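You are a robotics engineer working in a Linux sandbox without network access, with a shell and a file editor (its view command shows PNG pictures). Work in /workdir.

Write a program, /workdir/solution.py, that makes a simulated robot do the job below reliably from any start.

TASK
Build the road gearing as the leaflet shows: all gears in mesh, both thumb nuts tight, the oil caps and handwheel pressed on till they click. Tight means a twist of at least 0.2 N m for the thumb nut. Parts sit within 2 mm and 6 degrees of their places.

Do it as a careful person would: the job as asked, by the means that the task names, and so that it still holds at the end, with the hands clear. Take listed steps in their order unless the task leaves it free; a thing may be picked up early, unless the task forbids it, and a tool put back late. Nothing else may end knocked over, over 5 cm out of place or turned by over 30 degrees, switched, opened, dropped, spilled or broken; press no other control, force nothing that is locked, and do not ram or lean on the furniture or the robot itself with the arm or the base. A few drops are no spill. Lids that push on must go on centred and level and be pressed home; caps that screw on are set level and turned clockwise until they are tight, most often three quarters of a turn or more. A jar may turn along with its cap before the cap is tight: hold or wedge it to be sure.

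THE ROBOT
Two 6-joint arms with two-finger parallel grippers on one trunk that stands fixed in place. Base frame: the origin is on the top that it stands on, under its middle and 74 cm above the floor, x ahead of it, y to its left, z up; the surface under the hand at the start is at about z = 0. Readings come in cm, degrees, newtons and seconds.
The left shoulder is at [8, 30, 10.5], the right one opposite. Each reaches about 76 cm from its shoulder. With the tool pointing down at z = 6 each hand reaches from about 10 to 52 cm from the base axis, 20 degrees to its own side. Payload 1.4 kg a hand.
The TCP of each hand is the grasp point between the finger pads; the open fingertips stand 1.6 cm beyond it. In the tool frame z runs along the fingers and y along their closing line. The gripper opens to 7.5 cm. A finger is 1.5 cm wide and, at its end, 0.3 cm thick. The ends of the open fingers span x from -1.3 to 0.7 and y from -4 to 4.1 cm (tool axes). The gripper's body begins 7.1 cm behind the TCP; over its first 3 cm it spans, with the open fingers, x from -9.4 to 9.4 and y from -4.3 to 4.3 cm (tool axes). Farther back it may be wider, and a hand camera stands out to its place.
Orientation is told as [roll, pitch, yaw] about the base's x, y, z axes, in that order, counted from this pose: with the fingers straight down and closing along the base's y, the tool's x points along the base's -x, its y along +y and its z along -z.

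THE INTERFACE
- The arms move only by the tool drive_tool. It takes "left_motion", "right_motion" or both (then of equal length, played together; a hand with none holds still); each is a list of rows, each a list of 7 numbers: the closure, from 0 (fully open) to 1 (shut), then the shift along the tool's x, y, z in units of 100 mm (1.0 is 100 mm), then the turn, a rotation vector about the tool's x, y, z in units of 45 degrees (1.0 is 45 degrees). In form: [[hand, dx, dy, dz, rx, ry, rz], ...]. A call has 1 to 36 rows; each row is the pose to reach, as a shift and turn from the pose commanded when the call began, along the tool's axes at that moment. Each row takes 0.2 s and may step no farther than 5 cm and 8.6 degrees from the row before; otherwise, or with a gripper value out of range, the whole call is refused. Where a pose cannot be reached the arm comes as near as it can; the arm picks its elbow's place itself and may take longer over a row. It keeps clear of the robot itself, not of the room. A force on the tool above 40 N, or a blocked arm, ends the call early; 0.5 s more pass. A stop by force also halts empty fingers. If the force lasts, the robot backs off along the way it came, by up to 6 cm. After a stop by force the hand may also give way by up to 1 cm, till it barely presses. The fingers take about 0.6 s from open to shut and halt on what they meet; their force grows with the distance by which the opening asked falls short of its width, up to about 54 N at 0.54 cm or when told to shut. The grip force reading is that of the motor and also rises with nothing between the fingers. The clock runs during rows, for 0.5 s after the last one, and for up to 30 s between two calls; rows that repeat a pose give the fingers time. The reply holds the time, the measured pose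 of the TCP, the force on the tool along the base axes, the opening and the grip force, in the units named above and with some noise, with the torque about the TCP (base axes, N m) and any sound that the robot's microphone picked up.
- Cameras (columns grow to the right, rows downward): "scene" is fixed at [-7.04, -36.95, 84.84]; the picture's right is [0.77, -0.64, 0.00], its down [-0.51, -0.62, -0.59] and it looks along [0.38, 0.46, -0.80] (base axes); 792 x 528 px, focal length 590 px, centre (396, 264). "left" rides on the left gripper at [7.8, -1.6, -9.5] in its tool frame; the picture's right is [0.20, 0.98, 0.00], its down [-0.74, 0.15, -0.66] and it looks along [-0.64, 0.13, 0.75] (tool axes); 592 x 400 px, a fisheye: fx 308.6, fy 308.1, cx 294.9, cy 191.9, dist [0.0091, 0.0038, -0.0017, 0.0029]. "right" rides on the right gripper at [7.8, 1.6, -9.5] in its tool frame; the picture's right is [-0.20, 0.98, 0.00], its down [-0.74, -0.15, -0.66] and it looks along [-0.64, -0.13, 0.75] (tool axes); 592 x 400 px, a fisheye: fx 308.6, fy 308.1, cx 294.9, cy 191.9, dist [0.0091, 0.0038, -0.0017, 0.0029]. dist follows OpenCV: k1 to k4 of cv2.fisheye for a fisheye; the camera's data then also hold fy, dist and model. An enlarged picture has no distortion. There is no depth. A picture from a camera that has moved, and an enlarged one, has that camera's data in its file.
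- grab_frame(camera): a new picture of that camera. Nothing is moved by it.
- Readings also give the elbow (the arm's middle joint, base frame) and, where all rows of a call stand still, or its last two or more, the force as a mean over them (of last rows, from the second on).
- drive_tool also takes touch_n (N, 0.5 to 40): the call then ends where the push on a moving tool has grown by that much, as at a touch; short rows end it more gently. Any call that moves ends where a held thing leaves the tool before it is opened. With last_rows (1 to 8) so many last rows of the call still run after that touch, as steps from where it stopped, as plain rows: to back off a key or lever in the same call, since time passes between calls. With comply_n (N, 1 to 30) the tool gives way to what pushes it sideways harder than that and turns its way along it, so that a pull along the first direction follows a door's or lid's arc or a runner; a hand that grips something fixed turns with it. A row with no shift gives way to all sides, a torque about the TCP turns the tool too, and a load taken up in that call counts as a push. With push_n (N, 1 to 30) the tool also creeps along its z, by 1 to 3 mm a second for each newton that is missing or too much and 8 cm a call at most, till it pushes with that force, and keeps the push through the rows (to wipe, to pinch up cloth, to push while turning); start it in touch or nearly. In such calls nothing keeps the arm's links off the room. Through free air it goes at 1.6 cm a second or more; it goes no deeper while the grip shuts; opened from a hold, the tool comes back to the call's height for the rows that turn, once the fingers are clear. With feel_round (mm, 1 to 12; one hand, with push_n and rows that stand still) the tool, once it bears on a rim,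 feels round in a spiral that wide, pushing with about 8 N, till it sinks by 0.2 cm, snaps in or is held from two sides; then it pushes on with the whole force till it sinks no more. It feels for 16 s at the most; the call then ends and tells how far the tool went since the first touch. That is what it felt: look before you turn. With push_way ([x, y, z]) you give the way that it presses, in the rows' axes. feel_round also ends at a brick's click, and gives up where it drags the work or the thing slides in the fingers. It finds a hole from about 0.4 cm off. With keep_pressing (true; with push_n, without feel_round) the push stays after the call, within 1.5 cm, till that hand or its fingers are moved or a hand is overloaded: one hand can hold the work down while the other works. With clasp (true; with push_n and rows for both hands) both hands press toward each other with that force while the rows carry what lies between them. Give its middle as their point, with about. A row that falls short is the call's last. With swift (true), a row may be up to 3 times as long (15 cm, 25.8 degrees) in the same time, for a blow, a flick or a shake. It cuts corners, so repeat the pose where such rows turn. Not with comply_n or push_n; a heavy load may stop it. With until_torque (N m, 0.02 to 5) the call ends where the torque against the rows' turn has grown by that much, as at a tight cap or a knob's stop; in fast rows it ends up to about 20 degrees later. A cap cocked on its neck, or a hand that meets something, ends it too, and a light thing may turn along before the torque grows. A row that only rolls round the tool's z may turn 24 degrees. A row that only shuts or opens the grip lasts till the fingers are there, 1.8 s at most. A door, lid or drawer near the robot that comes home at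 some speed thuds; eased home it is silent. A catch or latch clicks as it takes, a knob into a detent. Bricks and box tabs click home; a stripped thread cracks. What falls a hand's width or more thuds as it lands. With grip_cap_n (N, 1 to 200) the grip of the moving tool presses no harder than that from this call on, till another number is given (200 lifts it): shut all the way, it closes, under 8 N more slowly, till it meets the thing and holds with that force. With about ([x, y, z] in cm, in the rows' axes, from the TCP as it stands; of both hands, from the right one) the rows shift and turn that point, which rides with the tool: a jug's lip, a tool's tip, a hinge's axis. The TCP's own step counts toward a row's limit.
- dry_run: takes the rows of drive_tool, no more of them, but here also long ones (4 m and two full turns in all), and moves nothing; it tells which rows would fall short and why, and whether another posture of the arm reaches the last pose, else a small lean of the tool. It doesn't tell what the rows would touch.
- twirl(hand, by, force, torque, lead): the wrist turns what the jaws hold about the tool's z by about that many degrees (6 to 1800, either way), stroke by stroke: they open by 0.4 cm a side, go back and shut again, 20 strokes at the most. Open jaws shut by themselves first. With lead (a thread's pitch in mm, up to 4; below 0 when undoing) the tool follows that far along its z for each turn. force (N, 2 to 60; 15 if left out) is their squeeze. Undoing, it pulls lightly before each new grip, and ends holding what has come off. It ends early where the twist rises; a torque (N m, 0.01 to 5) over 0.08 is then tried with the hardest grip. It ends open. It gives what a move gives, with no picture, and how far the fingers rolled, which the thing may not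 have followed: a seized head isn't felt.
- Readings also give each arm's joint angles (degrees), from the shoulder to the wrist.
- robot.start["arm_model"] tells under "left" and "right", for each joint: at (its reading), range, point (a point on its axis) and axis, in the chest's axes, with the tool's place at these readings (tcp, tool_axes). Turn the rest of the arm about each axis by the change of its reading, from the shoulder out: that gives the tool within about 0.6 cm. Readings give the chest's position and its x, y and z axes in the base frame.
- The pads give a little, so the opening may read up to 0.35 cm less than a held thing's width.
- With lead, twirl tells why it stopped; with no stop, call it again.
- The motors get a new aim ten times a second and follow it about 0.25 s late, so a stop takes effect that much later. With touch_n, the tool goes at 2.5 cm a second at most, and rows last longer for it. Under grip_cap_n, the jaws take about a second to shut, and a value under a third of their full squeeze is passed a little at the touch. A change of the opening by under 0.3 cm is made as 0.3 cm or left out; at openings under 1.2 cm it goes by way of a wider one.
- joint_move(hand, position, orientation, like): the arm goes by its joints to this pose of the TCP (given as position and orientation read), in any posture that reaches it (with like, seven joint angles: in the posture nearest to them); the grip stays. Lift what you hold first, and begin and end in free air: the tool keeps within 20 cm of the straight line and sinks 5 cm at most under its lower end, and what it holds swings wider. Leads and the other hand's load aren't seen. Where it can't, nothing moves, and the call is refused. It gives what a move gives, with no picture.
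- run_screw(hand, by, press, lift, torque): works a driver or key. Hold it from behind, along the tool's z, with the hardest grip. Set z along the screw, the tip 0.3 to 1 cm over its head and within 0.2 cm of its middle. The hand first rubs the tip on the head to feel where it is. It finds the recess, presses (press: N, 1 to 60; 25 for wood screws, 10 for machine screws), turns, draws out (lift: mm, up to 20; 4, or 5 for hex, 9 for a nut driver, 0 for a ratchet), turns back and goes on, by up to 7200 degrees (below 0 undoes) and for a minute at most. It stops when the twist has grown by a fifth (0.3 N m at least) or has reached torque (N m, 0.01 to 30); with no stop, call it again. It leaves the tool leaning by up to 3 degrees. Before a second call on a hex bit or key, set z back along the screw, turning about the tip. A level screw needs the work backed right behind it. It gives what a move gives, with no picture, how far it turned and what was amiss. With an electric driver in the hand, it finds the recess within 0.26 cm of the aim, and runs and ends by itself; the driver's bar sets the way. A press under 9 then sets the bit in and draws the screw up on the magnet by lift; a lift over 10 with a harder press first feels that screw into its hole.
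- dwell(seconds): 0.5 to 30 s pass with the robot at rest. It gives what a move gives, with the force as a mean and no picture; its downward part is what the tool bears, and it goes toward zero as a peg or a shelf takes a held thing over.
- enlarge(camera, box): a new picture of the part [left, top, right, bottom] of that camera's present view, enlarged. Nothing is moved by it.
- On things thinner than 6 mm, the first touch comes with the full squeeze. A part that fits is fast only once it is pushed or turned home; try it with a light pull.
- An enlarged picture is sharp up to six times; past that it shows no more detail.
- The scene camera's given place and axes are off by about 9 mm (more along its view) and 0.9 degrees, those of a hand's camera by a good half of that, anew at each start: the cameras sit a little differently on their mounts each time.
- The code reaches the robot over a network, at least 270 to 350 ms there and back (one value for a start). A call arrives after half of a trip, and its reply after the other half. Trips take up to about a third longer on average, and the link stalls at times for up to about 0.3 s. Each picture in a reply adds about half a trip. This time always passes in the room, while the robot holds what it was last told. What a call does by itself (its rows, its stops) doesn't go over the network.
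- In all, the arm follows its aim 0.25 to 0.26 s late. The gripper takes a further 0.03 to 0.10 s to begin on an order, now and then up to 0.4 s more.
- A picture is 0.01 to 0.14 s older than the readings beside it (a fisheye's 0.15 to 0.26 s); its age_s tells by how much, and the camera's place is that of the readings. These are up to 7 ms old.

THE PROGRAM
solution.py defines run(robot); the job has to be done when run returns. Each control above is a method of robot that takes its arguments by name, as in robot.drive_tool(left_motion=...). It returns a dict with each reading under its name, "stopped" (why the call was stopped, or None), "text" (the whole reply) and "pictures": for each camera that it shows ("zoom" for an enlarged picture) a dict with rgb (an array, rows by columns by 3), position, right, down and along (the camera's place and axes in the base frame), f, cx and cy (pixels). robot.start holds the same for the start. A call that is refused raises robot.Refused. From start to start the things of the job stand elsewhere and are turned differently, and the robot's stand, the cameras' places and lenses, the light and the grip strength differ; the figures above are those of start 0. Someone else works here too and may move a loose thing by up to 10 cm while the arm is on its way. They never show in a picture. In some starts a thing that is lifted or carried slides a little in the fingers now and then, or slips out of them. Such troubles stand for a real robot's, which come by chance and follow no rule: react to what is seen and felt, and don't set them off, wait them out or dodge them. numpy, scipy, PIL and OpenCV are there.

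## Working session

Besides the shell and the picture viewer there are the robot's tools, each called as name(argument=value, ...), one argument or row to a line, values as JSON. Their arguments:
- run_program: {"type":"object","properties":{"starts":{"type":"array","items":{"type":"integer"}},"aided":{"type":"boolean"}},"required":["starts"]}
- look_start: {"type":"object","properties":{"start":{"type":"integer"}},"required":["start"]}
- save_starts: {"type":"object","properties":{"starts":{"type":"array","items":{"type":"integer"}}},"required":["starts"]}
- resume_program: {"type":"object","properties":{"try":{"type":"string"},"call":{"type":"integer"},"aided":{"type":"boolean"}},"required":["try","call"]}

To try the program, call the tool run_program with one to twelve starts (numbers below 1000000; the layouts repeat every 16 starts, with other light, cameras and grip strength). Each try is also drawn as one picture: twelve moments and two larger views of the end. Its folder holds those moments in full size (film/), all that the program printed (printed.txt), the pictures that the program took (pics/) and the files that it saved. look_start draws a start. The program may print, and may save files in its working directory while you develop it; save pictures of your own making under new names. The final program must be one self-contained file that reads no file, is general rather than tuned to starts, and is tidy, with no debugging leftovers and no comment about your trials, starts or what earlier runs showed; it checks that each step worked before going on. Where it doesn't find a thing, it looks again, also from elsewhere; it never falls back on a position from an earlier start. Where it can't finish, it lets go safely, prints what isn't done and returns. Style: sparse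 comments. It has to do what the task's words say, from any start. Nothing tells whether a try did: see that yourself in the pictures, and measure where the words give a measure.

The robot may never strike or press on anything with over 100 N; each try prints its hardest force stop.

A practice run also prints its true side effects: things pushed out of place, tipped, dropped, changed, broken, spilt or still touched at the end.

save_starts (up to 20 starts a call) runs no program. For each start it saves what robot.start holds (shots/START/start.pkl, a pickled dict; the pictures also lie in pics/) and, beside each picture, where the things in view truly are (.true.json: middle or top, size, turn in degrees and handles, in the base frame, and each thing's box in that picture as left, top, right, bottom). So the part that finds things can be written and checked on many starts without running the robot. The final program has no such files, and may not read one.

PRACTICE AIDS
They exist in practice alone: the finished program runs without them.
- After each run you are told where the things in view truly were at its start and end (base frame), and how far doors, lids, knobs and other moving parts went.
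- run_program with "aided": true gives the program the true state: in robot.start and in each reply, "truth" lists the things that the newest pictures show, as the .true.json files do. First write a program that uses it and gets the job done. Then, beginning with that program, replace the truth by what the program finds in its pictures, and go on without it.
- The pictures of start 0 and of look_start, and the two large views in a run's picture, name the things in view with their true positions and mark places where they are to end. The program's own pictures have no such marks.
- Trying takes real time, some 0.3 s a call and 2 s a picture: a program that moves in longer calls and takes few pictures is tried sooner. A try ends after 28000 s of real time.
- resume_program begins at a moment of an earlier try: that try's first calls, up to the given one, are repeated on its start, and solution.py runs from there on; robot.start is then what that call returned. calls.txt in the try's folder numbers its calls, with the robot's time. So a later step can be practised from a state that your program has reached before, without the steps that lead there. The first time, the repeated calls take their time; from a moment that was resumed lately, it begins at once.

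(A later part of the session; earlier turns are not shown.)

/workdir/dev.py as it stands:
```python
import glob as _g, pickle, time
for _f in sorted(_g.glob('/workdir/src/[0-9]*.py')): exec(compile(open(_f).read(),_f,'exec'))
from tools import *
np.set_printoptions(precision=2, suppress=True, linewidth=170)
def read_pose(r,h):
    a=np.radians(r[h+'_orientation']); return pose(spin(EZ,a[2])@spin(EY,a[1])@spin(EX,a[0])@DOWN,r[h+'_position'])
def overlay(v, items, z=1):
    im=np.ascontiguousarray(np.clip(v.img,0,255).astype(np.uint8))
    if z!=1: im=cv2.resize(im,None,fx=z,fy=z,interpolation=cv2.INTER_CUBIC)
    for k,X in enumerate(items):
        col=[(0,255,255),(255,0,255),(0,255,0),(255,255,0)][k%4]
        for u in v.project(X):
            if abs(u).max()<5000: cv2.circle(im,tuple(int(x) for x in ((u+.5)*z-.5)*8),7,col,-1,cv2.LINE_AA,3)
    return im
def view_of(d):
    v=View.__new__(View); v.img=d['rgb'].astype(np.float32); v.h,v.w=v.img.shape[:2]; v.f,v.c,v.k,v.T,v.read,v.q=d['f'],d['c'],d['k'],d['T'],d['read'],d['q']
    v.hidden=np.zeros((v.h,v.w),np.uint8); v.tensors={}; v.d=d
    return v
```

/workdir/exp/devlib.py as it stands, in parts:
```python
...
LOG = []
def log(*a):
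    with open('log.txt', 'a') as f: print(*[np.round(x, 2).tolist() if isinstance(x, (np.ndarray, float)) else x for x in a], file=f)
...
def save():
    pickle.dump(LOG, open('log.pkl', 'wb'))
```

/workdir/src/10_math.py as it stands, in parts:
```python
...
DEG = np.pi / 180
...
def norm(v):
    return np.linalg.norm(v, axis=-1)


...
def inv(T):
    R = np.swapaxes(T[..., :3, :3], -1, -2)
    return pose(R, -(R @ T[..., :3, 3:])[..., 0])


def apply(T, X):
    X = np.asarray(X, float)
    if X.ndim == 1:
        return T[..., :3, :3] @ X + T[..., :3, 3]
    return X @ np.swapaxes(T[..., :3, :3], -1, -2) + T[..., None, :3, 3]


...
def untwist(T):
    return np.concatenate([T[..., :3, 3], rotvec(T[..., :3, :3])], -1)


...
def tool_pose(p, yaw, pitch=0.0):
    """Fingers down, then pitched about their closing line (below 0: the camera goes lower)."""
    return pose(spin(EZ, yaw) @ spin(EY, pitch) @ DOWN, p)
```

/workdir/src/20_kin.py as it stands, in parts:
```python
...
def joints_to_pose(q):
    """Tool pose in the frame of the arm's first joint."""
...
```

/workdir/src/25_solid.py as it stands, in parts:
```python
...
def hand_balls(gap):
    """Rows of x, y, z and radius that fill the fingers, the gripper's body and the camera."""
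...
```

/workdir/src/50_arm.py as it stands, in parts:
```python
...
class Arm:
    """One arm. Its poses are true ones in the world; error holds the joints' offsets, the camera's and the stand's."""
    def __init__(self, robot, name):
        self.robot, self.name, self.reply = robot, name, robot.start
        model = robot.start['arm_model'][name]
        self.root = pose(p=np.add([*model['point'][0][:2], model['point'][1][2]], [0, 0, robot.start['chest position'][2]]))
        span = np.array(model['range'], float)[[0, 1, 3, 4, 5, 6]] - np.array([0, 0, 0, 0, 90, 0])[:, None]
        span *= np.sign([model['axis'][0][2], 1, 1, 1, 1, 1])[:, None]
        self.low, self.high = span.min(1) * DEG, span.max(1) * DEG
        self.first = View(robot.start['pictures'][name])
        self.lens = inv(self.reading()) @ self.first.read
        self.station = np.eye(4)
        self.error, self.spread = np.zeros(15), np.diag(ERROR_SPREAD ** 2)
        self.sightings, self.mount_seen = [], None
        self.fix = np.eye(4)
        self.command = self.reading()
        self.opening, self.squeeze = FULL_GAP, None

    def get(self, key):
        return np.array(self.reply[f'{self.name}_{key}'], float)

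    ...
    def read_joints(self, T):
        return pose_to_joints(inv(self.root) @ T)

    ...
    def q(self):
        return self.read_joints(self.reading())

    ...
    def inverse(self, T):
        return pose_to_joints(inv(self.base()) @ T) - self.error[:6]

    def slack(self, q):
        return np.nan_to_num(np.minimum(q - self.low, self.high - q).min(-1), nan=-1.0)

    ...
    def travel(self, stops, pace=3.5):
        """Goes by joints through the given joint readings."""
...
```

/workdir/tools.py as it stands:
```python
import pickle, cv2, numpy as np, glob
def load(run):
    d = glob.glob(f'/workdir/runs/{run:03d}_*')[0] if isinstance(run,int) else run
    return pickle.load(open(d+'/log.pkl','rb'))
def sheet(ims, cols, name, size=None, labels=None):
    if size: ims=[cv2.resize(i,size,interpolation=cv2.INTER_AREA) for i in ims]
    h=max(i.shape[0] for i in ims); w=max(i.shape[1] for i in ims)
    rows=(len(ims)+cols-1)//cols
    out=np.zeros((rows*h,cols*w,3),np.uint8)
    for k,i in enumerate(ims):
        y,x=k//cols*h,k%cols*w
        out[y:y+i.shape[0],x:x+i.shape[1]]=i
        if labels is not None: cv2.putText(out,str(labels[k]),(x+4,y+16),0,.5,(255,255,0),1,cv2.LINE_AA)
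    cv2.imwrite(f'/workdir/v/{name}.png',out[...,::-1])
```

```bash
cd /workdir && cat > exp/a11.py <<'E'
from dev import *
for s in (0,4,2,9):
    L=[d for d in load(f'/workdir/runs/009_start{s}') if 'cmd' in d]
    S=[d for d in L if d['tag']=='small']
    c=np.array([d['cmd'] for d in S])/DEG; q=np.array([d['q'] for d in S])/DEG
    dq=np.diff(q,axis=0); off=(c-q)[1:]
    same=np.abs(np.diff(c,axis=0)).max(1)<1e-6
    print(s,'wall',round(L[-1]['wall']-L[0]['wall']),'t',round(L[-1]['reply']['t']-L[0]['reply']['t']),'move when cmd same',dq[same].std(0))
    print('  lag',np.array([np.mean((off[:,j]*np.sign(dq[:,j]))[abs(dq[:,j])>.1]) for j in range(6)]),'sd',np.array([np.std((off[:,j]*np.sign(dq[:,j]))[abs(dq[:,j])>.1]) for j in range(6)]),'mean',off.mean(0))
    if s==0:
        for k in range(0,14): print(c[k]-c[0],q[k]-c[0])
    if s in(0,4):
      for d in L:
        if d['tag'] in('small','pic'): continue
        print(d['tag'],d.get('dz',''),'off',(d['cmd']-d['q'])/DEG,'tip',apply(d['T'],[0,0,1.6]),'F',d['F'],'M',d['M'],d['reply']['stopped'] or '')
E
./py exp/a11.py | sed 's/  */ /g' | cut -c1-200
```

```text
0 wall 83 t 152 move when cmd same [0.01 0.01 0.01 0.01 0. 0.01]
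 lag [0.08 0.13 0.22 0.12 0.17 0.04] sd [0.14 0.12 0.14 0.1 0.12 0.16] mean [-0.04 0.03 -0.16 0.07 0.01 0.07]
[0. 0. 0. 0. 0. 0.] [ 0.01 0.39 -0.51 0.43 0.29 0.36]
[ 0.92 0.54 -0.22 -0.24 -0.59 0.33] [ 0.94 0.47 -0.39 0.07 -0.52 0.05]
[ 0.79 -0.11 0.23 0.28 -0.69 0.15] [ 0.8 -0.03 0.19 0.09 -0.55 0.2 ]
[ 0.39 0.21 -0.08 -0.5 0.35 0.44] [ 0.7 0.03 0.18 -0.44 -0. 0.13]
[ 0.39 0.21 -0.08 -0.5 0.35 0.44] [ 0.68 0.04 0.17 -0.44 0. 0.14]
[ 0.39 0.21 -0.08 -0.5 0.35 0.44] [ 0.68 0.04 0.17 -0.44 0. 0.14]
[ 0.91 0.89 -0.3 -0.07 0.64 0.81] [ 0.9 0.54 0.05 -0.21 0.43 0.67]
[ 0.58 0.46 -0.32 -0.33 0.23 -0.22] [ 0.73 0.53 -0.09 -0.32 0.34 0.03]
[ 0.5 0.02 -0.6 -0.15 0.38 0.92] [ 0.56 0.25 -0.31 -0.19 0.41 0.74]
[ 0.5 -0.42 -0.46 -0.29 0.51 0.45] [ 0.64 -0.18 -0.42 -0.34 0.41 0.28]
[ 0.5 -0.42 -0.46 -0.29 0.51 0.45] [ 0.64 -0.18 -0.42 -0.34 0.41 0.28]
[ 0.5 -0.42 -0.46 -0.29 0.51 0.45] [ 0.64 -0.19 -0.44 -0.31 0.41 0.28]
[ 0.09 -0.28 -0.72 -0.92 0.1 0.46] [ 0.33 -0.27 -0.43 -0.81 0.1 0.33]
[ 0.71 -0.1 -0.75 -0.22 0.4 1.2 ] [ 0.65 -0.06 -0.52 -0.32 0.18 0.87]
before off [ 0.12 0.17 0.22 -0.25 -0.33 0.06] tip [-2.65 5.52 6.08] F [ 0. -0.1 -0.2] M [-0.02 -0.02 0. ] 
joint_move off [ 0.16 0.06 0.31 -0.35 -0.36 -0.03] tip [-2.68 5.49 6.08] F [0.5 0.2 0.7] M [ 0.06 0.03 -0.01] 
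press 0 off [-0.28 0.17 0.17 -0.18 0.17 0.06] tip [-2.67 5.47 4.06] F [-0.8 -0.3 0.8] M [0.02 0.02 0.04] 
press -0.5 off [-0.23 0.18 0.24 -0.26 0.16 0.01] tip [-2.67 5.45 3.59] F [0.1 0. 0.6] M [0.04 0.01 0. ] 
press -1 off [-0.25 0.28 0.21 -0.28 0.25 0.04] tip [-2.69 5.44 3.11] F [ 0. -0.4 0. ] M [0.02 0.01 0. ] 
seen off [-0.25 0.28 0.21 -0.28 0.25 0.04] tip [-2.75 5.47 3.14] F [ 0. -0.4 0. ] M [0.02 0.01 0. ] 
press -1.5 off [-0.23 0.37 0.28 -0.44 0.33 0.07] tip [-2.73 5.44 2.67] F [1.2 1.2 3.8] M [0.02 0.01 0.01] 
press -2 off [-0.29 0.75 1.09 -1.63 0.34 0.13] tip [-2.72 5.46 2.64] F [-0.7 0.3 7.3] M [0.03 0.05 0.03] 
press -2.5 off [-0.25 1.15 1.92 -2.86 0.33 0.09] tip [-2.73 5.45 2.62] F [ 0.3 0. 12.7] M [ 0.09 0.12 -0.01] 
press -3 off [-0.34 1.64 2.65 -3.94 0.37 0.19] tip [-2.68 5.44 2.59] F [-1.6 0.9 17.4] M [ 0.15 0.1 -0.02] 
seen off [-0.34 1.64 2.65 -3.94 0.37 0.19] tip [-2.68 5.38 2.67] F [-1.6 0.9 17.4] M [ 0.15 0.1 -0.02] 
press -3.5 off [-0.18 2.75 3.1 -4.89 0.26 0.13] tip [-2.68 5.4 2.64] F [-3.2 1.4 21. ] M [0.17 0.14 0.01] 
press -3.5 off [-0.18 2.75 3.1 -4.89 0.26 0.13] tip [-2.68 5.4 2.64] F [-1.8 1.3 21.5] M [0.12 0.16 0.02] 
press -2.5 off [-0.18 1.81 1.53 -2.39 0.26 0.13] tip [-2.67 5.39 2.68] F [-1.7 1.7 12.2] M [0.09 0.09 0.01] 
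press -1.5 off [-0.22 1.11 -0.15 0. 0.27 0.17] tip [-2.68 5.42 2.74] F [-1.9 1. 1.8] M [0.02 0.02 0. ] 
press -0.5 off [-0.25 0.39 -0.5 0.35 0.27 0.11] tip [-2.78 5.52 3.35] F [-1.1 0.3 -1. ] M [0. 0.03 0.01] 
press 0.5 off [-0.37 0. -0.58 0.33 0.27 0.18] tip [-2.81 5.62 4.18] F [0.4 0.2 0.1] M [0. 0.03 0. ] 
joint_move off [-0.05 -0.22 -0.3 0.26 0.24 0.06] tip [-2.81 5.45 5.72] F [-1.2 1. -1.5] M [ 0. -0.02 -0.02] 
touch4 off [0. 0. 0. 0. 0. 0.] tip [-2.75 5.48 2.78] F [-0.8 0.5 -0.2] M [0.01 0.03 0.01] stopped in row 15 (left hand): the force on the tool changed by as much as was asked; the commanded pose now l
hold off [ 0.04 0.01 0.02 -0.03 -0.01 -0.03] tip [-2.76 5.47 2.79] F [0.2 0.4 0.2] M [-0.03 -0.01 -0.01] 
up off [ 0.14 -0.25 -0.45 0.38 0.08 -0.07] tip [-2.88 5.49 5.51] F [-0.2 -0.2 0.3] M [-0.02 -0.02 -0.01] 
joint_move off [-0.22 -0.08 -0.5 0.38 0.32 0.04] tip [-2.81 5.5 5.68] F [-0.3 0. -0.4] M [ 0.01 -0.02 0.04] 
touch10 off [0. 0. 0. 0. 0. 0.] tip [-2.81 5.55 2.8 ] F [ 0.2 0. -0.1] M [ 0. 0.02 -0.03] stopped in row 18 (left hand): the force on the tool changed by as much as was asked; the commanded pose now l
hold off [ 0.27 -0.28 0.18 -0.14 -0.19 0.01] tip [-2.84 5.52 2.78] F [ 0.5 0. -0.9] M [ 0.02 0.05 -0.03] 
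push off [ 0.18 -0.39 -0.02 0.16 -0.19 -0. ] tip [-2.81 5.54 2.66] F [-2.4 2.1 14.5] M [0.06 0.1 0. ] 
hold off [ 0.18 -0.39 -0.02 0.16 -0.19 -0. ] tip [-2.81 5.54 2.66] F [-1.9 2.8 14.8] M [0.08 0.09 0.05] 
up off [ 0.16 -1.98 -2.48 4.29 -0.24 0.03] tip [-2.51 5.3 4.06] F [-0.2 -0.6 -0.1] M [-0.05 -0.01 0. ] 
joint_move off [ 0.01 -0.34 -0.24 0.21 0.09 0.1 ] tip [-2.79 5.47 5.71] F [-1.1 1.3 -0.3] M [-0.05 -0.04 0. ] 
before off [ 0.13 -0.27 0.14 -0.13 -0.11 -0.31] tip [-2.24 5.02 6.12] F [ 0. -1. 0.8] M [-0.02 0. 0.03] 
joint_move off [-0.07 -0.31 0.11 -0.1 0.04 -0.26] tip [-2.21 5.05 6.13] F [-0.1 0.4 -0.4] M [-0.02 -0.06 0. ] 
press 0 off [-0.12 0.17 0.2 -0.41 0.16 -0.25] tip [-2.26 5.07 4.29] F [0.6 0.5 1. ] M [-0.02 -0.02 -0.02] 
press -0.5 off [-0.27 0.21 0.31 -0.41 0.31 -0.1 ] tip [-2.21 5.04 3.87] F [-0.9 0. 0.9] M [0.02 0.01 0.03] 
press -1 off [-0.2 0.22 0.24 -0.49 0.21 -0.19] tip [-2.24 5.08 3.32] F [0.2 0.6 0.4] M [0.02 0.04 0.02] 
seen off [-0.2 0.22 0.24 -0.49 0.21 -0.19] tip [-2.24 5.08 3.34] F [0.2 0.6 0.4] M [0.02 0.04 0.02] 
press -1.5 off [-0.23 0.41 0.28 -0.57 0.26 -0.16] tip [-2.24 5.07 2.89] F [-2. 2.2 3.5] M [ 0. -0.01 0.01] 
press -2 off [-0.17 0.8 1.25 -1.94 0.23 -0.2 ] tip [-2.26 5.07 2.87] F [-3. 2.3 7.8] M [0.05 0.07 0.03] 
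press -2.5 off [-0.25 1.46 1.93 -3.05 0.25 -0.17] tip [-2.24 5.09 2.81] F [-5.2 4.5 14.1] M [0.16 0.09 0.04] 
press -3 off [-0.27 1.87 2.63 -4.27 0.26 -0.1 ] tip [-2.27 5.14 2.65] F [-6.8 5.1 15.3] M [0.12 0.12 0.04] 
seen off [-0.27 1.87 2.63 -4.27 0.26 -0.1 ] tip [-2.24 5.04 2.91] F [-6.8 5.1 15.3] M [0.12 0.12 0.04] 
press -3.5 off [-0.17 2.74 3.93 -6.11 0.28 -0.26] tip [-2.25 5.03 2.91] F [-6. 5.5 15.5] M [0.1 0.13 0.03] 
press -3.5 off [-0.17 2.74 3.93 -6.11 0.28 -0.26] tip [-2.25 5.03 2.91] F [-6. 6.4 16.1] M [0.14 0.07 0.05] 
press -2.5 off [-0.16 1.96 2.29 -3.38 0.21 -0.28] tip [-2.18 4.98 3.15] F [-3.4 2.3 6. ] M [ 0.01 0.03 -0.01] 
press -1.5 off [-0.21 1.21 1.44 -2.22 0.2 -0.19] tip [-2.23 5.08 3.58] F [-0.5 1. -0.5] M [0.01 0. 0.02] 
press -0.5 off [-0.31 0.58 1.48 -1.95 0.26 -0.18] tip [-2.2 5.08 4.44] F [-1.3 -0.6 -0.4] M [0. 0. 0.01] 
press 0.5 off [-0.09 0.48 1.52 -1.8 0.16 -0.25] tip [-2.22 5.01 5.47] F [-0.6 -0.3 0.1] M [-0.01 0. 0. ] 
joint_move off [-0.19 0.1 -0.44 0.39 0.08 -0.05] tip [-2.19 5.1 6.02] F [-1.1 1.9 -1.9] M [ 0.03 -0.03 -0.02] 
touch4 off [0. 0. 0. 0. 0. 0.] tip [-2.15 5.08 3.16] F [-1.3 -0.5 0.1] M [0.02 0. 0. ] stopped in row 15 (left hand): the force on the tool changed by as much as was asked; the commanded pose now lies
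hold off [ 0.21 -0. 0.03 -0.04 -0.07 -0.09] tip [-2.2 5.03 3.17] F [ 0.5 0. -0.4] M [0.01 0. 0.01] 
up off [ 0.15 -0.15 -0.28 -0.01 -0.04 -0.06] tip [-2.29 5.16 5.94] F [ 0.1 -0.2 -1. ] M [-0.02 -0.03 0.01] 
joint_move off [-0.34 0.16 -0.56 0.29 0.31 0.27] tip [-2.25 5.18 5.94] F [ 0.2 0.8 -0.6] M [-0.01 -0.02 0.02] 
touch10 off [0. 0. 0. 0. 0. 0.] tip [-2.17 5.09 3.17] F [-0.1 1.4 0.3] M [0.04 0.01 0.01] stopped in row 16 (left hand): the force on the tool changed by as much as was asked; the commanded pose now l
hold off [0. 0. 0. 0. 0. 0.] tip [-2.17 5.09 3.17] F [-1.5 1.1 -0.3] M [-0.03 -0.02 -0.01] 
push off [-0.33 -0.87 0.05 0.02 0.28 0.4 ] tip [-2.18 5.2 2.89] F [-8.2 5.2 12.9] M [0.09 0.1 0.04] 
hold off [-0.33 -0.87 0.05 0.02 0.28 0.4 ] tip [-2.18 5.2 2.89] F [-9.1 5.1 13.3] M [0.08 0.05 0.04] 
up off [-0.39 -2.24 -1.46 3.44 0.28 0.33] tip [-1.76 4.74 5.09] F [ 0.4 0. -0.9] M [-0.03 -0.02 0. ] 
joint_move off [-0.3 0.04 -0.37 0.24 0.38 0.24] tip [-2.24 5.1 6.01] F [ 0.3 -0.5 -1.6] M [-0.04 -0.01 -0.05] 
4 wall 83 t 149 move when cmd same [0.02 0.01 0.01 0.01 0. 0.02]
 lag [0.07 0.11 0.18 0.09 0.08 0.12] sd [0.14 0.26 0.26 0.14 0.12 0.12] mean [ 0.07 0. -0.08 0.09 -0.04 -0.05]
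before off [ 0.01 0.39 -0.01 -0.04 0.33 0.05] tip [-2.68 -5.49 6.1 ] F [1.3 1.2 1.5] M [-0.04 0.01 0.02] 
joint_move off [-0.06 0.38 -0.29 0.11 0.37 0.19] tip [-2.7 -5.55 5.98] F [-1.6 -2.6 -1. ] M [-0.03 0.02 -0.02] 
press 0 off [-0.03 0.34 0.18 -0.35 0.07 0.04] tip [-2.73 -5.47 4.16] F [-0.3 -1.4 -0.2] M [-0.03 0.04 0.03] 
press -0.5 off [ 0. 0.2 0.36 -0.33 0. 0.1 ] tip [-2.68 -5.38 3.67] F [0.2 1.2 0. ] M [-0.02 0.01 0.02] 
press -1 off [ 0.09 0.47 0.03 -0.2 -0.09 0.01] tip [-2.72 -5.47 3.16] F [-0.4 -0.1 0.5] M [-0.01 -0.03 0. ] 
seen off [ 0.09 0.47 0.03 -0.2 -0.09 0.01] tip [-2.64 -5.55 3.18] F [-0.4 -0.1 0.5] M [-0.01 -0.03 0. ] 
press -1.5 off [ 0.01 0.33 0.27 -0.45 -0.09 0.31] tip [-2.75 -5.42 2.7 ] F [0.1 0.9 1.6] M [0. 0.04 0.01] 
press -2 off [-0. 0.74 0.81 -1.26 -0.11 0.31] tip [-2.75 -5.39 2.62] F [ 0.6 -0.1 5.5] M [-0.05 -0.02 0.03] 
press -2.5 off [-0.01 1.11 1.55 -2.37 -0.1 0.33] tip [-2.75 -5.38 2.6 ] F [0.4 0.7 9.1] M [-0.01 0.06 -0.03] 
press -3 off [-0.02 1.65 2.12 -3.34 -0.12 0.32] tip [-2.76 -5.38 2.59] F [ 0.5 0.3 11.5] M [-0.06 0.05 -0.02] 
seen off [-0.02 1.65 2.12 -3.34 -0.12 0.32] tip [-2.69 -5.46 2.63] F [ 0.5 0.3 11.5] M [-0.06 0.05 -0.02] 
press -3.5 off [ 0.16 2.33 2.57 -4.2 -0.2 0.17] tip [-2.69 -5.42 2.59] F [ 0.3 -1.9 16.4] M [-0.07 0.07 -0.05] 
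press -3.5 off [ 0.16 2.33 2.57 -4.2 -0.2 0.17] tip [-2.69 -5.42 2.59] F [ 1.3 -0.9 15.3] M [-0.09 0.1 -0.05] 
press -2.5 off [ 0.12 1.54 1.15 -1.97 -0.05 0.21] tip [-2.68 -5.44 2.63] F [ 0.3 -2.2 8.4] M [-0.01 0.02 0.03] 
press -1.5 off [ 0.03 0.76 -0.32 0.07 0.04 0.21] tip [-2.74 -5.5 2.65] F [-1. -0.5 1.7] M [0.05 0. 0. ] 
press -0.5 off [ 0.04 0.11 -0.72 0.28 -0.05 -0.01] tip [-2.89 -5.68 3.18] F [ 0.2 -0.2 -0.2] M [ 0.02 -0.01 0.02] 
press 0.5 off [-0.03 0.01 -0.67 0.4 0.02 0.05] tip [-2.85 -5.6 4.15] F [-0.4 0.5 -1.4] M [ 0.01 -0.04 0.02] 
joint_move off [ 0.06 -0.17 -0.34 0.26 0.01 -0.04] tip [-2.74 -5.54 5.69] F [ 0.3 -0.6 -1.6] M [-0.01 -0.03 0. ] 
touch4 off [0. 0. 0. 0. 0. 0.] tip [-2.66 -5.36 2.66] F [-0.5 1. 0.7] M [0.01 0.01 0.02] stopped in row 16 (right hand): the force on the tool changed by as much as was asked; the commanded pose now l
hold off [-0.07 0.04 0.02 -0.34 0.03 -0.01] tip [-2.77 -5.45 2.69] F [-1.7 -2. -0.5] M [-0.03 0.02 -0.01] 
up off [ 0.17 -0.55 -0.34 -0.11 -0.04 0.02] tip [-2.75 -5.6 5.25] F [-0.4 0.5 0.1] M [-0.04 0.01 -0.01] 
joint_move off [ 0.07 -0.22 -0.55 0.44 -0.05 -0.05] tip [-2.78 -5.56 5.58] F [-0.1 -0.3 0.2] M [ 0.02 -0.01 0. ] 
touch10 off [0. 0. 0. 0. 0. 0.] tip [-2.76 -5.53 2.69] F [ 0.4 -0.1 0.3] M [-0.05 0.01 0.03] stopped in row 19 (right hand): the force on the tool changed by as much as was asked; the commanded pose n
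hold off [-0.11 -0.21 0.19 -0.19 0.09 0.03] tip [-2.78 -5.52 2.67] F [-1. -1.6 0. ] M [0. 0.01 0.03] 
push off [ 0.19 -0.29 0.1 0.05 -0.31 -0.37] tip [-2.73 -5.53 2.59] F [ 0.1 -0.7 14.3] M [-0.12 0.01 -0.02] 
hold off [ 0.19 -0.29 0.1 0.05 -0.31 -0.37] tip [-2.73 -5.53 2.59] F [-1.3 0.4 13.7] M [-0.11 0.05 0. ] 
up off [ 0.24 -1.8 -2.86 4.6 -0.26 -0.42] tip [-2.52 -5.33 3.6 ] F [-0.4 0.1 0.6] M [ 0. -0.03 0.04] 
joint_move off [ 0.11 -0.3 -0.15 0.1 -0.34 -0.08] tip [-2.8 -5.47 5.72] F [ 0.3 1. -0.8] M [ 0.04 -0.02 0.04] 
before off [ 0.11 0.04 0.56 -0.46 -0.1 0.02] tip [-2.12 -4.91 6.53] F [ 0.3 -0.5 1.5] M [-0.02 0. 0. ] 
joint_move off [-0.04 -0.18 0.5 -0.44 -0.02 0.22] tip [-2.2 -4.95 6.32] F [-0.6 0.4 0.4] M [0.01 0.02 0. ] 
press 0 off [-0.21 0.12 0.16 -0.18 0.19 0.12] tip [-2.24 -4.98 4.32] F [ 0.9 -0.2 0.4] M [ 0. 0.02 -0.01] 
press -0.5 off [-0.2 0.43 0.08 -0.27 0.13 0.08] tip [-2.27 -5.01 3.9 ] F [ 0.3 -0.2 -0.3] M [ 0.03 0. -0.01] 
press -1 off [-0.12 0.34 -0.01 -0.19 0.1 0.12] tip [-2.25 -5.05 3.32] F [0.9 0.1 1.4] M [ 0.02 -0.01 0.01] 
seen off [-0.12 0.34 -0.01 -0.19 0.1 0.12] tip [-2.22 -5.03 3.32] F [0.9 0.1 1.4] M [ 0.02 -0.01 0.01] 
press -1.5 off [-0.13 0.18 0.32 -0.36 0.24 -0.03] tip [-2.17 -4.99 2.91] F [-1.9 -1.2 4.1] M [ 0. -0.01 0. ] 
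press -2 off [-0.15 0.68 1.12 -1.67 0.24 -0.02] tip [-2.17 -4.98 2.89] F [-2.4 -2. 6.8] M [-0.01 0.08 -0.04] 
press -2.5 off [-0.15 1.23 1.88 -2.99 0.24 -0.02] tip [-2.17 -4.98 2.87] F [-4.2 -3.3 12.7] M [-0.06 0.07 -0.03] 
press -3 off [-0.23 2.12 2.21 -3.82 0.4 0.03] tip [-2.17 -4.98 2.85] F [-5.6 -6. 17.8] M [-0.08 0.1 -0.04] 
seen off [-0.23 2.12 2.21 -3.82 0.4 0.03] tip [-2.23 -4.94 2.89] F [-5.6 -6. 17.8] M [-0.08 0.1 -0.04] 
press -3.5 off [-0.35 2.98 2.71 -5.07 0.37 0.09] tip [-2.25 -4.98 2.83] F [-7.1 -7.5 20.7] M [-0.09 0.1 -0.05] 
press -3.5 off [-0.33 3. 2.7 -5.04 0.3 -0.01] tip [-2.25 -4.98 2.83] F [-7. -6.4 20.9] M [-0.1 0.12 -0.04] 
press -2.5 off [-0.4 1.98 1.16 -2.27 0.32 -0.01] tip [-2.27 -4.94 2.94] F [-4.7 -4.9 9. ] M [-0.05 0.04 -0.02] 
press -1.5 off [-0.25 0.68 -0.03 -0.32 0.28 -0.07] tip [-2.27 -5.07 2.96] F [-2.5 -1.6 1.1] M [ 0.02 0. -0.02] 
press -0.5 off [-0.33 -0.27 -0.24 -0.06 0.29 0.05] tip [-2.37 -5.16 3.43] F [0. 0. 0.3] M [ 0.03 0. -0.01] 
press 0.5 off [-0.32 -0.06 -0.13 -0.24 0.23 0.01] tip [-2.37 -5.14 4.56] F [-0.8 -0.3 0.2] M [ 0.01 -0.03 -0.01] 
joint_move off [-0.08 -0.39 -0.11 0.14 0.06 -0.13] tip [-2.23 -5.06 5.96] F [-0.9 -0.7 -0.3] M [ 0.02 -0.04 0.03] 
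touch4 off [0. 0. 0. 0. 0. 0.] tip [-2.21 -4.98 2.99] F [0.3 1.5 0.8] M [-0.07 0.03 0.02] stopped in row 16 (right hand): the force on the tool changed by as much as was asked; the commanded pose now 
hold off [-0.02 0. -0.02 0.02 0.01 0.02] tip [-2.22 -4.98 2.98] F [0.3 0.5 0.3] M [-0.03 0.03 0.01] 
up off [ 0.15 0.12 -0.65 0.24 -0.1 -0.06] tip [-2.26 -5.19 5.69] F [-0.3 -0.9 0.4] M [ 0.06 0.03 -0.02] 
joint_move off [-0.06 -0.1 -0.37 0.25 -0. -0.18] tip [-2.27 -5.12 5.96] F [-0.2 -0.2 -1.1] M [ 0. -0.02 -0.02] 
touch10 off [0. 0. 0. 0. 0. 0.] tip [-2.23 -5.01 2.97] F [-0.2 0. 0.9] M [ 0. 0. -0.01] stopped in row 17 (right hand): the force on the tool changed by as much as was asked; the commanded pose now li
hold off [-0.01 -0.02 0.02 0. 0.01 0.01] tip [-2.23 -5. 2.97] F [ 0. -0.6 -0.1] M [ 0.01 -0.04 -0.02] 
push off [ 0.23 -0.41 0.33 -0.16 -0.46 -1.05] tip [-2.18 -5.01 2.91] F [-8.2 -7.1 13.2] M [-0.02 0.03 -0.04] 
hold off [ 0.23 -0.41 0.33 -0.16 -0.46 -1.05] tip [-2.18 -5.01 2.91] F [-6.4 -6.8 13.1] M [-0.06 -0.03 -0.03] 
up off [ 0.76 -2.66 -1.34 4.09 -0.45 -0.98] tip [-1.61 -4.58 4.53] F [-0.2 0.8 -0.3] M [-0.03 -0.03 0.03] 
joint_move off [ 0.17 -0.2 -0.34 0.31 -0.25 -0.37] tip [-2.22 -5.13 5.93] F [ 0.3 -0.8 -2.1] M [ 0.05 -0.06 0. ] 
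2 wall 83 t 150 move when cmd same [0.03 0.04 0.02 0.03 0.03 0.03]
 lag [0.14 0.07 0.15 0.09 0.09 0.14] sd [0.15 0.23 0.2 0.17 0.11 0.16] mean [ 0.09 0.03 -0.07 -0.04 0.03 -0.09]
9 wall 84 t 148 move when cmd same [0.02 0.02 0.02 0.02 0.03 0.02]
 lag [0.12 0.12 0.16 0.15 0.11 0.06] sd [0.12 0.19 0.21 0.14 0.13 0.15] mean [ 0.05 -0.04 -0.04 0.06 -0.09 -0.04]
```

```bash
cd /workdir
cat > exp/a12.py <<'E'
from dev import *
L=[d for d in load(f'/workdir/runs/009_start0') if 'cmd' in d]
seen=set()
import re
for i,d in enumerate(L):
    t=d['reply']['text']; k=t.split('\n')[0]
    key=re.sub(r'[-\d.]+','#',t[:t.find('left_position')])
    if key not in seen: seen.add(key); print(i,d['tag'],d.get('dz'),round(d['reply']['t']-L[i-1]['reply']['t'],2),repr(t[:t.find('left_position')]), [a for a in d['reply'] if not a.startswith(('left','right'))])
print(L[-1]['reply']['text'][-500:])
print([(d['tag'],d.get('dz'),round(d['reply']['t']-L[i]['reply']['t'],2)) for i,d in enumerate(L[1:]) if d['tag']!='small'][25:])
E
./py exp/a12.py
```

```text
0 before None -151.6 't: 40.9\n' ['stopped', 'text', 't', 'chest position', 'chest axes', 'truth']
orce: 41.4
left_joint angles: [48.6, -35.9, 0.0, 144.6, 35.6, 99.5, 17.9]
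left_elbow: [-2.9, 40.08, 31.88]
right_position: [25.98, -41.92, 15.96]
right_orientation: [-0.2, -9.9, -30.1]
right_contact_force: [0.6, -1.3, 0.2]
right_moment: [0.0, 0.01, -0.05]
right_finger_gap: 7.5
right_finger_force: 0.1
right_joint angles: [-30.7, -7.6, 0.0, 102.9, 74.8, 90.1, -0.6]
right_elbow: [4.68, -29.18, 36.7]
chest position: [0.02, -0.01, 10.48]
chest axes: [[1.0, 0.0, 0.0], [0.0, 1.0, 0.0], [0.0, 0.0, 1.0]]
[('up', None, 1.7), ('joint_move', None, 1.1), ('before', None, 6.7), ('joint_move', None, 1.1), ('press', 0, 3.3), ('press', -0.5, 1.4), ('press', -1, 1.5), ('seen', None, 0.0), ('press', -1.5, 2.2), ('press', -2, 1.5), ('press', -2.5, 1.4), ('press', -3, 1.6), ('seen', None, 0.0), ('press', -3.5, 1.6), ('press', -3.5, 1.4), ('press', -2.5, 1.5), ('press', -1.5, 1.5), ('press', -0.5, 1.5), ('press', 0.5, 1.5), ('joint_move', None, 1.0), ('touch4', None, 3.9), ('hold', None, 1.2), ('up', None, 1.7), ('joint_move', None, 1.1), ('touch10', None, 4.1), ('hold', None, 1.2), ('push', None, 2.5), ('hold', None, 1.3), ('up', None, 1.6), ('joint_move', None, 1.1)]
```

```bash
cd /workdir && cat > exp/a12.py <<'E'
from dev import *
L=[d for d in load(f'/workdir/runs/009_start0') if 'cmd' in d]
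seen=set()
import re
for i,d in enumerate(L):
    t='\n'.join(l for l in d['reply']['text'].split('\n') if not l.startswith(('left_','right_','chest','t:')))
    key=re.sub(r'[-\d.]+','#',t)
    if key not in seen: seen.add(key); print(i,d['tag'],d.get('dz'),repr(t))
for d in L[62:82]: print(d['tag'],d.get('dz'),d['q']/DEG,d['cmd']/DEG)
print(pickle.load(open('shots/0/start.pkl','rb'))['arm_model']['left']['range'])
E
./py exp/a12.py | sed 's/  */ /g'
```

```text
0 before None "left joints allow a turn about the tool's z of: [170.0, -80.0]"
1 joint_move None ''
54 touch4 None "left joints allow a turn about the tool's z of: [170.0, -80.0]\nstopped in row 15 (left hand): the force on the tool changed by as much as was asked; the commanded pose now lies on the row's line, as far along as the tool got"
75 press -3.5 "left hand out of reach, approached as far as the arm can: row 1 (row 1: the arm would meet the robot's body; short by 0.8 cm and 0.0 degrees)\nleft joints allow a turn about the tool's z of: [0.0, -100.0]"
up None [-41.31 -10.05 128.28 50.7 3.98 33.63] [-41.15 -12.03 125.8 54.99 3.74 33.66]
joint_move None [-41.44 -11.37 125.51 55. 3.94 33.59] [-41.43 -11.71 125.28 55.21 4.03 33.68]
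before None [-48.75 -35.79 143.84 36.02 9.53 18.46] [-48.62 -36.06 143.98 35.89 9.42 18.15]
joint_move None [-48.6 -35.8 143.82 36.03 9.44 18.33] [-48.67 -36.11 143.93 35.93 9.48 18.07]
press 0 [-48.81 -35.54 147.87 31.56 9.63 18.46] [-48.94 -35.38 148.07 31.15 9.79 18.22]
press -0.5 [-48.67 -35.34 148.82 30.26 9.48 18.31] [-48.94 -35.13 149.12 29.85 9.79 18.22]
press -1 [-48.74 -35.06 149.93 29.01 9.58 18.4 ] [-48.94 -34.85 150.17 28.52 9.79 18.22]
seen None [-48.74 -35.06 149.93 29.01 9.58 18.4 ] [-48.94 -34.85 150.17 28.52 9.79 18.22]
press -1.5 [-48.7 -34.9 150.94 27.7 9.5 18.35] [-48.93 -34.49 151.22 27.14 9.76 18.19]
press -2 [-48.76 -34.92 150.99 27.68 9.53 18.39] [-48.93 -34.12 152.24 25.74 9.76 18.19]
press -2.5 [-48.68 -35.16 151.32 27.37 9.51 18.36] [-48.93 -33.7 153.25 24.32 9.76 18.19]
press -3 [-48.66 -35.1 151.62 27.13 9.51 18.29] [-48.93 -33.23 154.24 22.85 9.76 18.19]
seen None [-48.66 -35.1 151.62 27.13 9.51 18.29] [-48.93 -33.23 154.24 22.85 9.76 18.19]
press -3.5 [-48.71 -35.09 151.61 27.13 9.54 18.33] [-48.89 -32.35 155.54 21.02 9.81 18.06]
press -3.5 [-48.71 -35.09 151.61 27.13 9.54 18.33] [-48.89 -32.35 155.54 21.02 9.81 18.06]
press -2.5 [-48.73 -35.34 151.29 27.4 9.6 18.35] [-48.89 -33.38 153.58 24.02 9.81 18.06]
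press -1.5 [-48.68 -35.42 150.13 29.09 9.62 18.25] [-48.89 -34.21 151.56 26.87 9.81 18.06]
press -0.5 [-48.58 -35.44 148.02 31.53 9.56 18.24] [-48.89 -34.86 149.5 29.58 9.81 18.06]
press 0.5 [-48.8 -35.83 145.87 33.98 9.66 18.32] [-48.89 -35.35 147.38 32.18 9.81 18.06]
joint_move None [-48.7 -35.91 144.58 35.5 9.74 18.11] [-48.89 -35.81 144.14 35.89 9.81 18.06]
[[-148.0, 173.0], [-88.0, 118.0], [0.0, 0.0], [2.0, 175.0], [-88.0, 88.0], [2.0, 178.0], [-118.0, 118.0]]
```

```bash
cd /workdir && cat > exp/e6.py <<'E'
def run(robot):
    L, R = Arm(robot, 'left'), Arm(robot, 'right')
    rng = np.random.default_rng(int(abs(robot.start['left_position'][0]) * 1000))
    def park(A):
        s = 1 if A is L else -1
        A.travel([A.inverse(tool_pose([26, s * 42, 16], s * 30 * DEG, -10 * DEG))])
    for A in (L, R):
        A.travel([A.inverse(tool_pose([32, (30 if A is L else -30), 14], 0, -5 * DEG))]); park(A)
    for A in (L, R):
        s = 1 if A is L else -1
        n = 0
        while n < 220:
            T = tool_pose([rng.uniform(0, 35), s * rng.uniform(-15, 45), rng.uniform(1, 14)], rng.uniform(-np.pi, np.pi), rng.uniform(-65, 60) * DEG if rng.random() < .4 else rng.uniform(-40, 15) * DEG)
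            q = A.inverse(T)
            if A.slack(q) < 2 * DEG or apply(T, hand_balls(3)[:, :3])[:, 2].min() < -1: continue
            path = np.linspace(A.read_joints(A.command), q, 31)[1:]
            steps = untwist(inv(A.command) @ A.root @ joints_to_pose(path))
            if norm(steps[:, 3:]).max() > 170 * DEG: continue
            g = float(rng.choice([0.0, 0.6]))
            rows = [[g, *map(float, x[:3] / 10), *map(float, x[3:] / (45 * DEG))] for x in steps]
            try: r = robot.dry_run(**{A.name + '_motion': rows})
            except robot.Refused as e: log('refused', str(e)); continue
            n += 1
            LOG.append(dict(h=A.name, path=path, text=r['text'], g=g, root=A.root))
    LOG.append(dict(scene={k: v for k, v in robot.start['pictures']['scene'].items()}))
    save()
E
./mk exp/e6.py
```

```text
(no output)
```

run_program(
  starts=[0,5],
)

```text
start 0: the program ran to its end; ended at 170 s after 444 calls; force stops 0; side effects: none; picture: runs/010_start0/film.png
truly, at the start (base frame, cm): stub axle middle [34.5, -11.8, 3.7], turned -90.0 degrees; stub axle middle [34.5, -16.0, 3.7], turned -90.0 degrees; stub axle middle [34.5, -20.2, 3.7], turned -90.0 degrees; pinion shaft middle [55.7, -19.8, 4.1], turned 64.0 degrees; short spacer middle [32.8, -2.9, 0.5], turned 36.0 degrees; tall spacer middle [40.0, 39.3, 1.0], turned -167.0 degrees; double gear middle [22.1, 37.8, 1.6], turned 169.0 degrees; double gear middle [33.8, 31.3, 1.6], turned -95.0 degrees; final drive gear middle [44.0, 24.8, 1.1], turned -85.0 degrees; bearing bridge middle [36.5, 9.4, 1.9], turned -90.0 degrees; pillar middle [28.5, -12.5, 4.6], turned -90.0 degrees; pillar middle [28.5, -19.5, 4.6], turned -90.0 degrees; thumb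 nut middle [45.6, 12.7, 0.7], turned 88.0 degrees; thumb nut middle [42.0, 2.5, 0.7], turned -104.0 degrees; oil cap middle [16.7, -10.7, 0.9], turned -137.0 degrees; oil cap middle [12.7, -21.2, 0.9], turned 28.0 degrees
truly, at the end (base frame, cm): stub axle middle [34.5, -11.8, 3.7], turned -90.0 degrees; stub axle middle [34.5, -16.0, 3.7], turned -90.0 degrees; stub axle middle [34.5, -20.2, 3.7], turned -90.0 degrees; pinion shaft middle [55.7, -19.8, 4.1], turned 64.0 degrees; short spacer middle [32.8, -2.9, 0.5], turned 36.0 degrees; tall spacer middle [40.0, 39.3, 1.0], turned -167.0 degrees; double gear middle [22.1, 37.8, 1.6], turned 169.0 degrees; double gear middle [33.8, 31.3, 1.6], turned -95.0 degrees; final drive gear middle [44.0, 24.8, 1.1], turned -85.0 degrees; bearing bridge middle [36.5, 9.4, 1.9], turned -90.0 degrees; pillar middle [28.5, -12.5, 4.6], turned -90.0 degrees; pillar middle [28.5, -19.5, 4.6], turned -90.0 degrees; thumb nut middle [45.6, 12.7, 0.7], turned 88.0 degrees; thumb nut middle [42.0, 2.5, 0.7], turned -104.0 degrees; oil cap middle [16.7, -10.7, 0.9], turned -137.0 degrees; handwheel middle [42.7, -16.3, 2.9], turned -86.0 degrees

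start 5: the program ran to its end; ended at 159 s after 444 calls; force stops 0; side effects: none; picture: runs/010_start5/film.png
truly, at the start (base frame, cm): stub axle middle [34.5, -16.8, 3.7], turned -90.0 degrees; stub axle middle [34.5, -21.0, 3.7], turned -90.0 degrees; stub axle middle [34.5, -25.2, 3.7], turned -90.0 degrees; pinion shaft middle [22.7, -32.9, 4.1], turned 169.0 degrees; short spacer middle [44.9, -8.4, 0.5], turned 18.0 degrees; tall spacer middle [21.9, 25.6, 1.0], turned 52.0 degrees; double gear middle [30.5, 29.3, 1.6], turned 104.0 degrees; double gear middle [43.9, 14.5, 1.6], turned -77.0 degrees; final drive gear middle [46.3, 31.9, 1.1], turned 24.0 degrees; bearing bridge middle [36.5, 4.4, 1.9], turned -90.0 degrees; pillar middle [28.5, -17.5, 4.6], turned -90.0 degrees; pillar middle [28.5, -24.5, 4.6], turned -90.0 degrees; thumb nut middle [43.4, -39.2, 0.7], turned 67.0 degrees; thumb nut middle [5.3, -10.5, 0.7], turned 90.0 degrees; oil cap middle [18.4, 11.1, 0.9], turned -3.0 degrees; oil cap middle [15.8, -13.0, 0.9], turned 92.0 degrees
truly, at the end (base frame, cm): stub axle middle [34.5, -16.8, 3.7], turned -90.0 degrees; stub axle middle [34.5, -21.0, 3.7], turned -90.0 degrees; stub axle middle [34.5, -25.2, 3.7], turned -90.0 degrees; pinion shaft middle [22.7, -32.9, 4.1], turned 169.0 degrees; short spacer middle [44.9, -8.4, 0.5], turned 18.0 degrees; tall spacer middle [21.9, 25.6, 1.0], turned 52.0 degrees; double gear middle [30.5, 29.3, 1.6], turned 104.0 degrees; double gear middle [43.9, 14.5, 1.6], turned -77.0 degrees; final drive gear middle [46.3, 31.9, 1.1], turned 24.0 degrees; bearing bridge middle [36.5, 4.4, 1.9], turned -90.0 degrees; pillar middle [28.5, -17.5, 4.6], turned -90.0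 degrees; pillar middle [28.5, -24.5, 4.6], turned -90.0 degrees; thumb nut middle [43.4, -39.2, 0.7], turned 67.0 degrees; thumb nut middle [5.3, -10.5, 0.7], turned 90.0 degrees; oil cap middle [18.4, 11.1, 0.9], turned -3.0 degrees; oil cap middle [37.7, -32.5, 0.9], turned -18.0 degrees
```

```bash
cd /workdir && cat > exp/a13.py <<'E'
from dev import *
import re, collections
L=[d for s in (0,5) for d in load(f'/workdir/runs/010_start{s}') if 'path' in d]
C=collections.Counter(re.sub(r'[-\d.]+','#',d['text'])[:150] for d in L)
for k,n in C.most_common(8): print(n,repr(k))
print([d['text'] for d in L if 'body' in d['text']][:2])
E
./py exp/a13.py
```

```text
685 'every row is in reach'
18 "right hand would fall short: row #, #, # (row #: the arm would meet the robot's body; short by # cm and # degrees; no clear posture reaches the last p"
17 "right hand would fall short: row # (row #: the arm would meet the robot's body; short by # cm and # degrees; no clear posture reaches the last pose fr"
14 "left hand would fall short: row #, # (row #: the arm would meet the robot's body; short by # cm and # degrees; no clear posture reaches the last pose "
14 "left hand would fall short: row # (row #: the arm would meet the robot's body; short by # cm and # degrees; no clear posture reaches the last pose fro"
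12 "left hand would fall short: row #, #, # (row #: the arm would meet the robot's body; short by # cm and # degrees; no clear posture reaches the last po"
12 "right hand would fall short: row #, # (row #: the arm would meet the robot's body; short by # cm and # degrees; no clear posture reaches the last pose"
9 "left hand would fall short: row #, #, #, # (row #: the arm would meet the robot's body; short by # cm and # degrees; no clear posture reaches the last"
["left hand would fall short: row 18, 19, 20, 21, 22, 23, 24, 25, 26, 27, 28, 29, 30 (row 18: the arm would meet the robot's body; short by 0.3 cm and 1.0 degrees; no clear posture reaches the last pose from here)", "left hand would fall short: row 25, 26, 27, 28, 29, 30 (row 25: the arm would meet the robot's body; short by 0.9 cm and 1.0 degrees; no clear posture reaches the last pose from here; it does with the tool turned by [4.0, 24.0, -18.0] degrees about the base axes)"]
```

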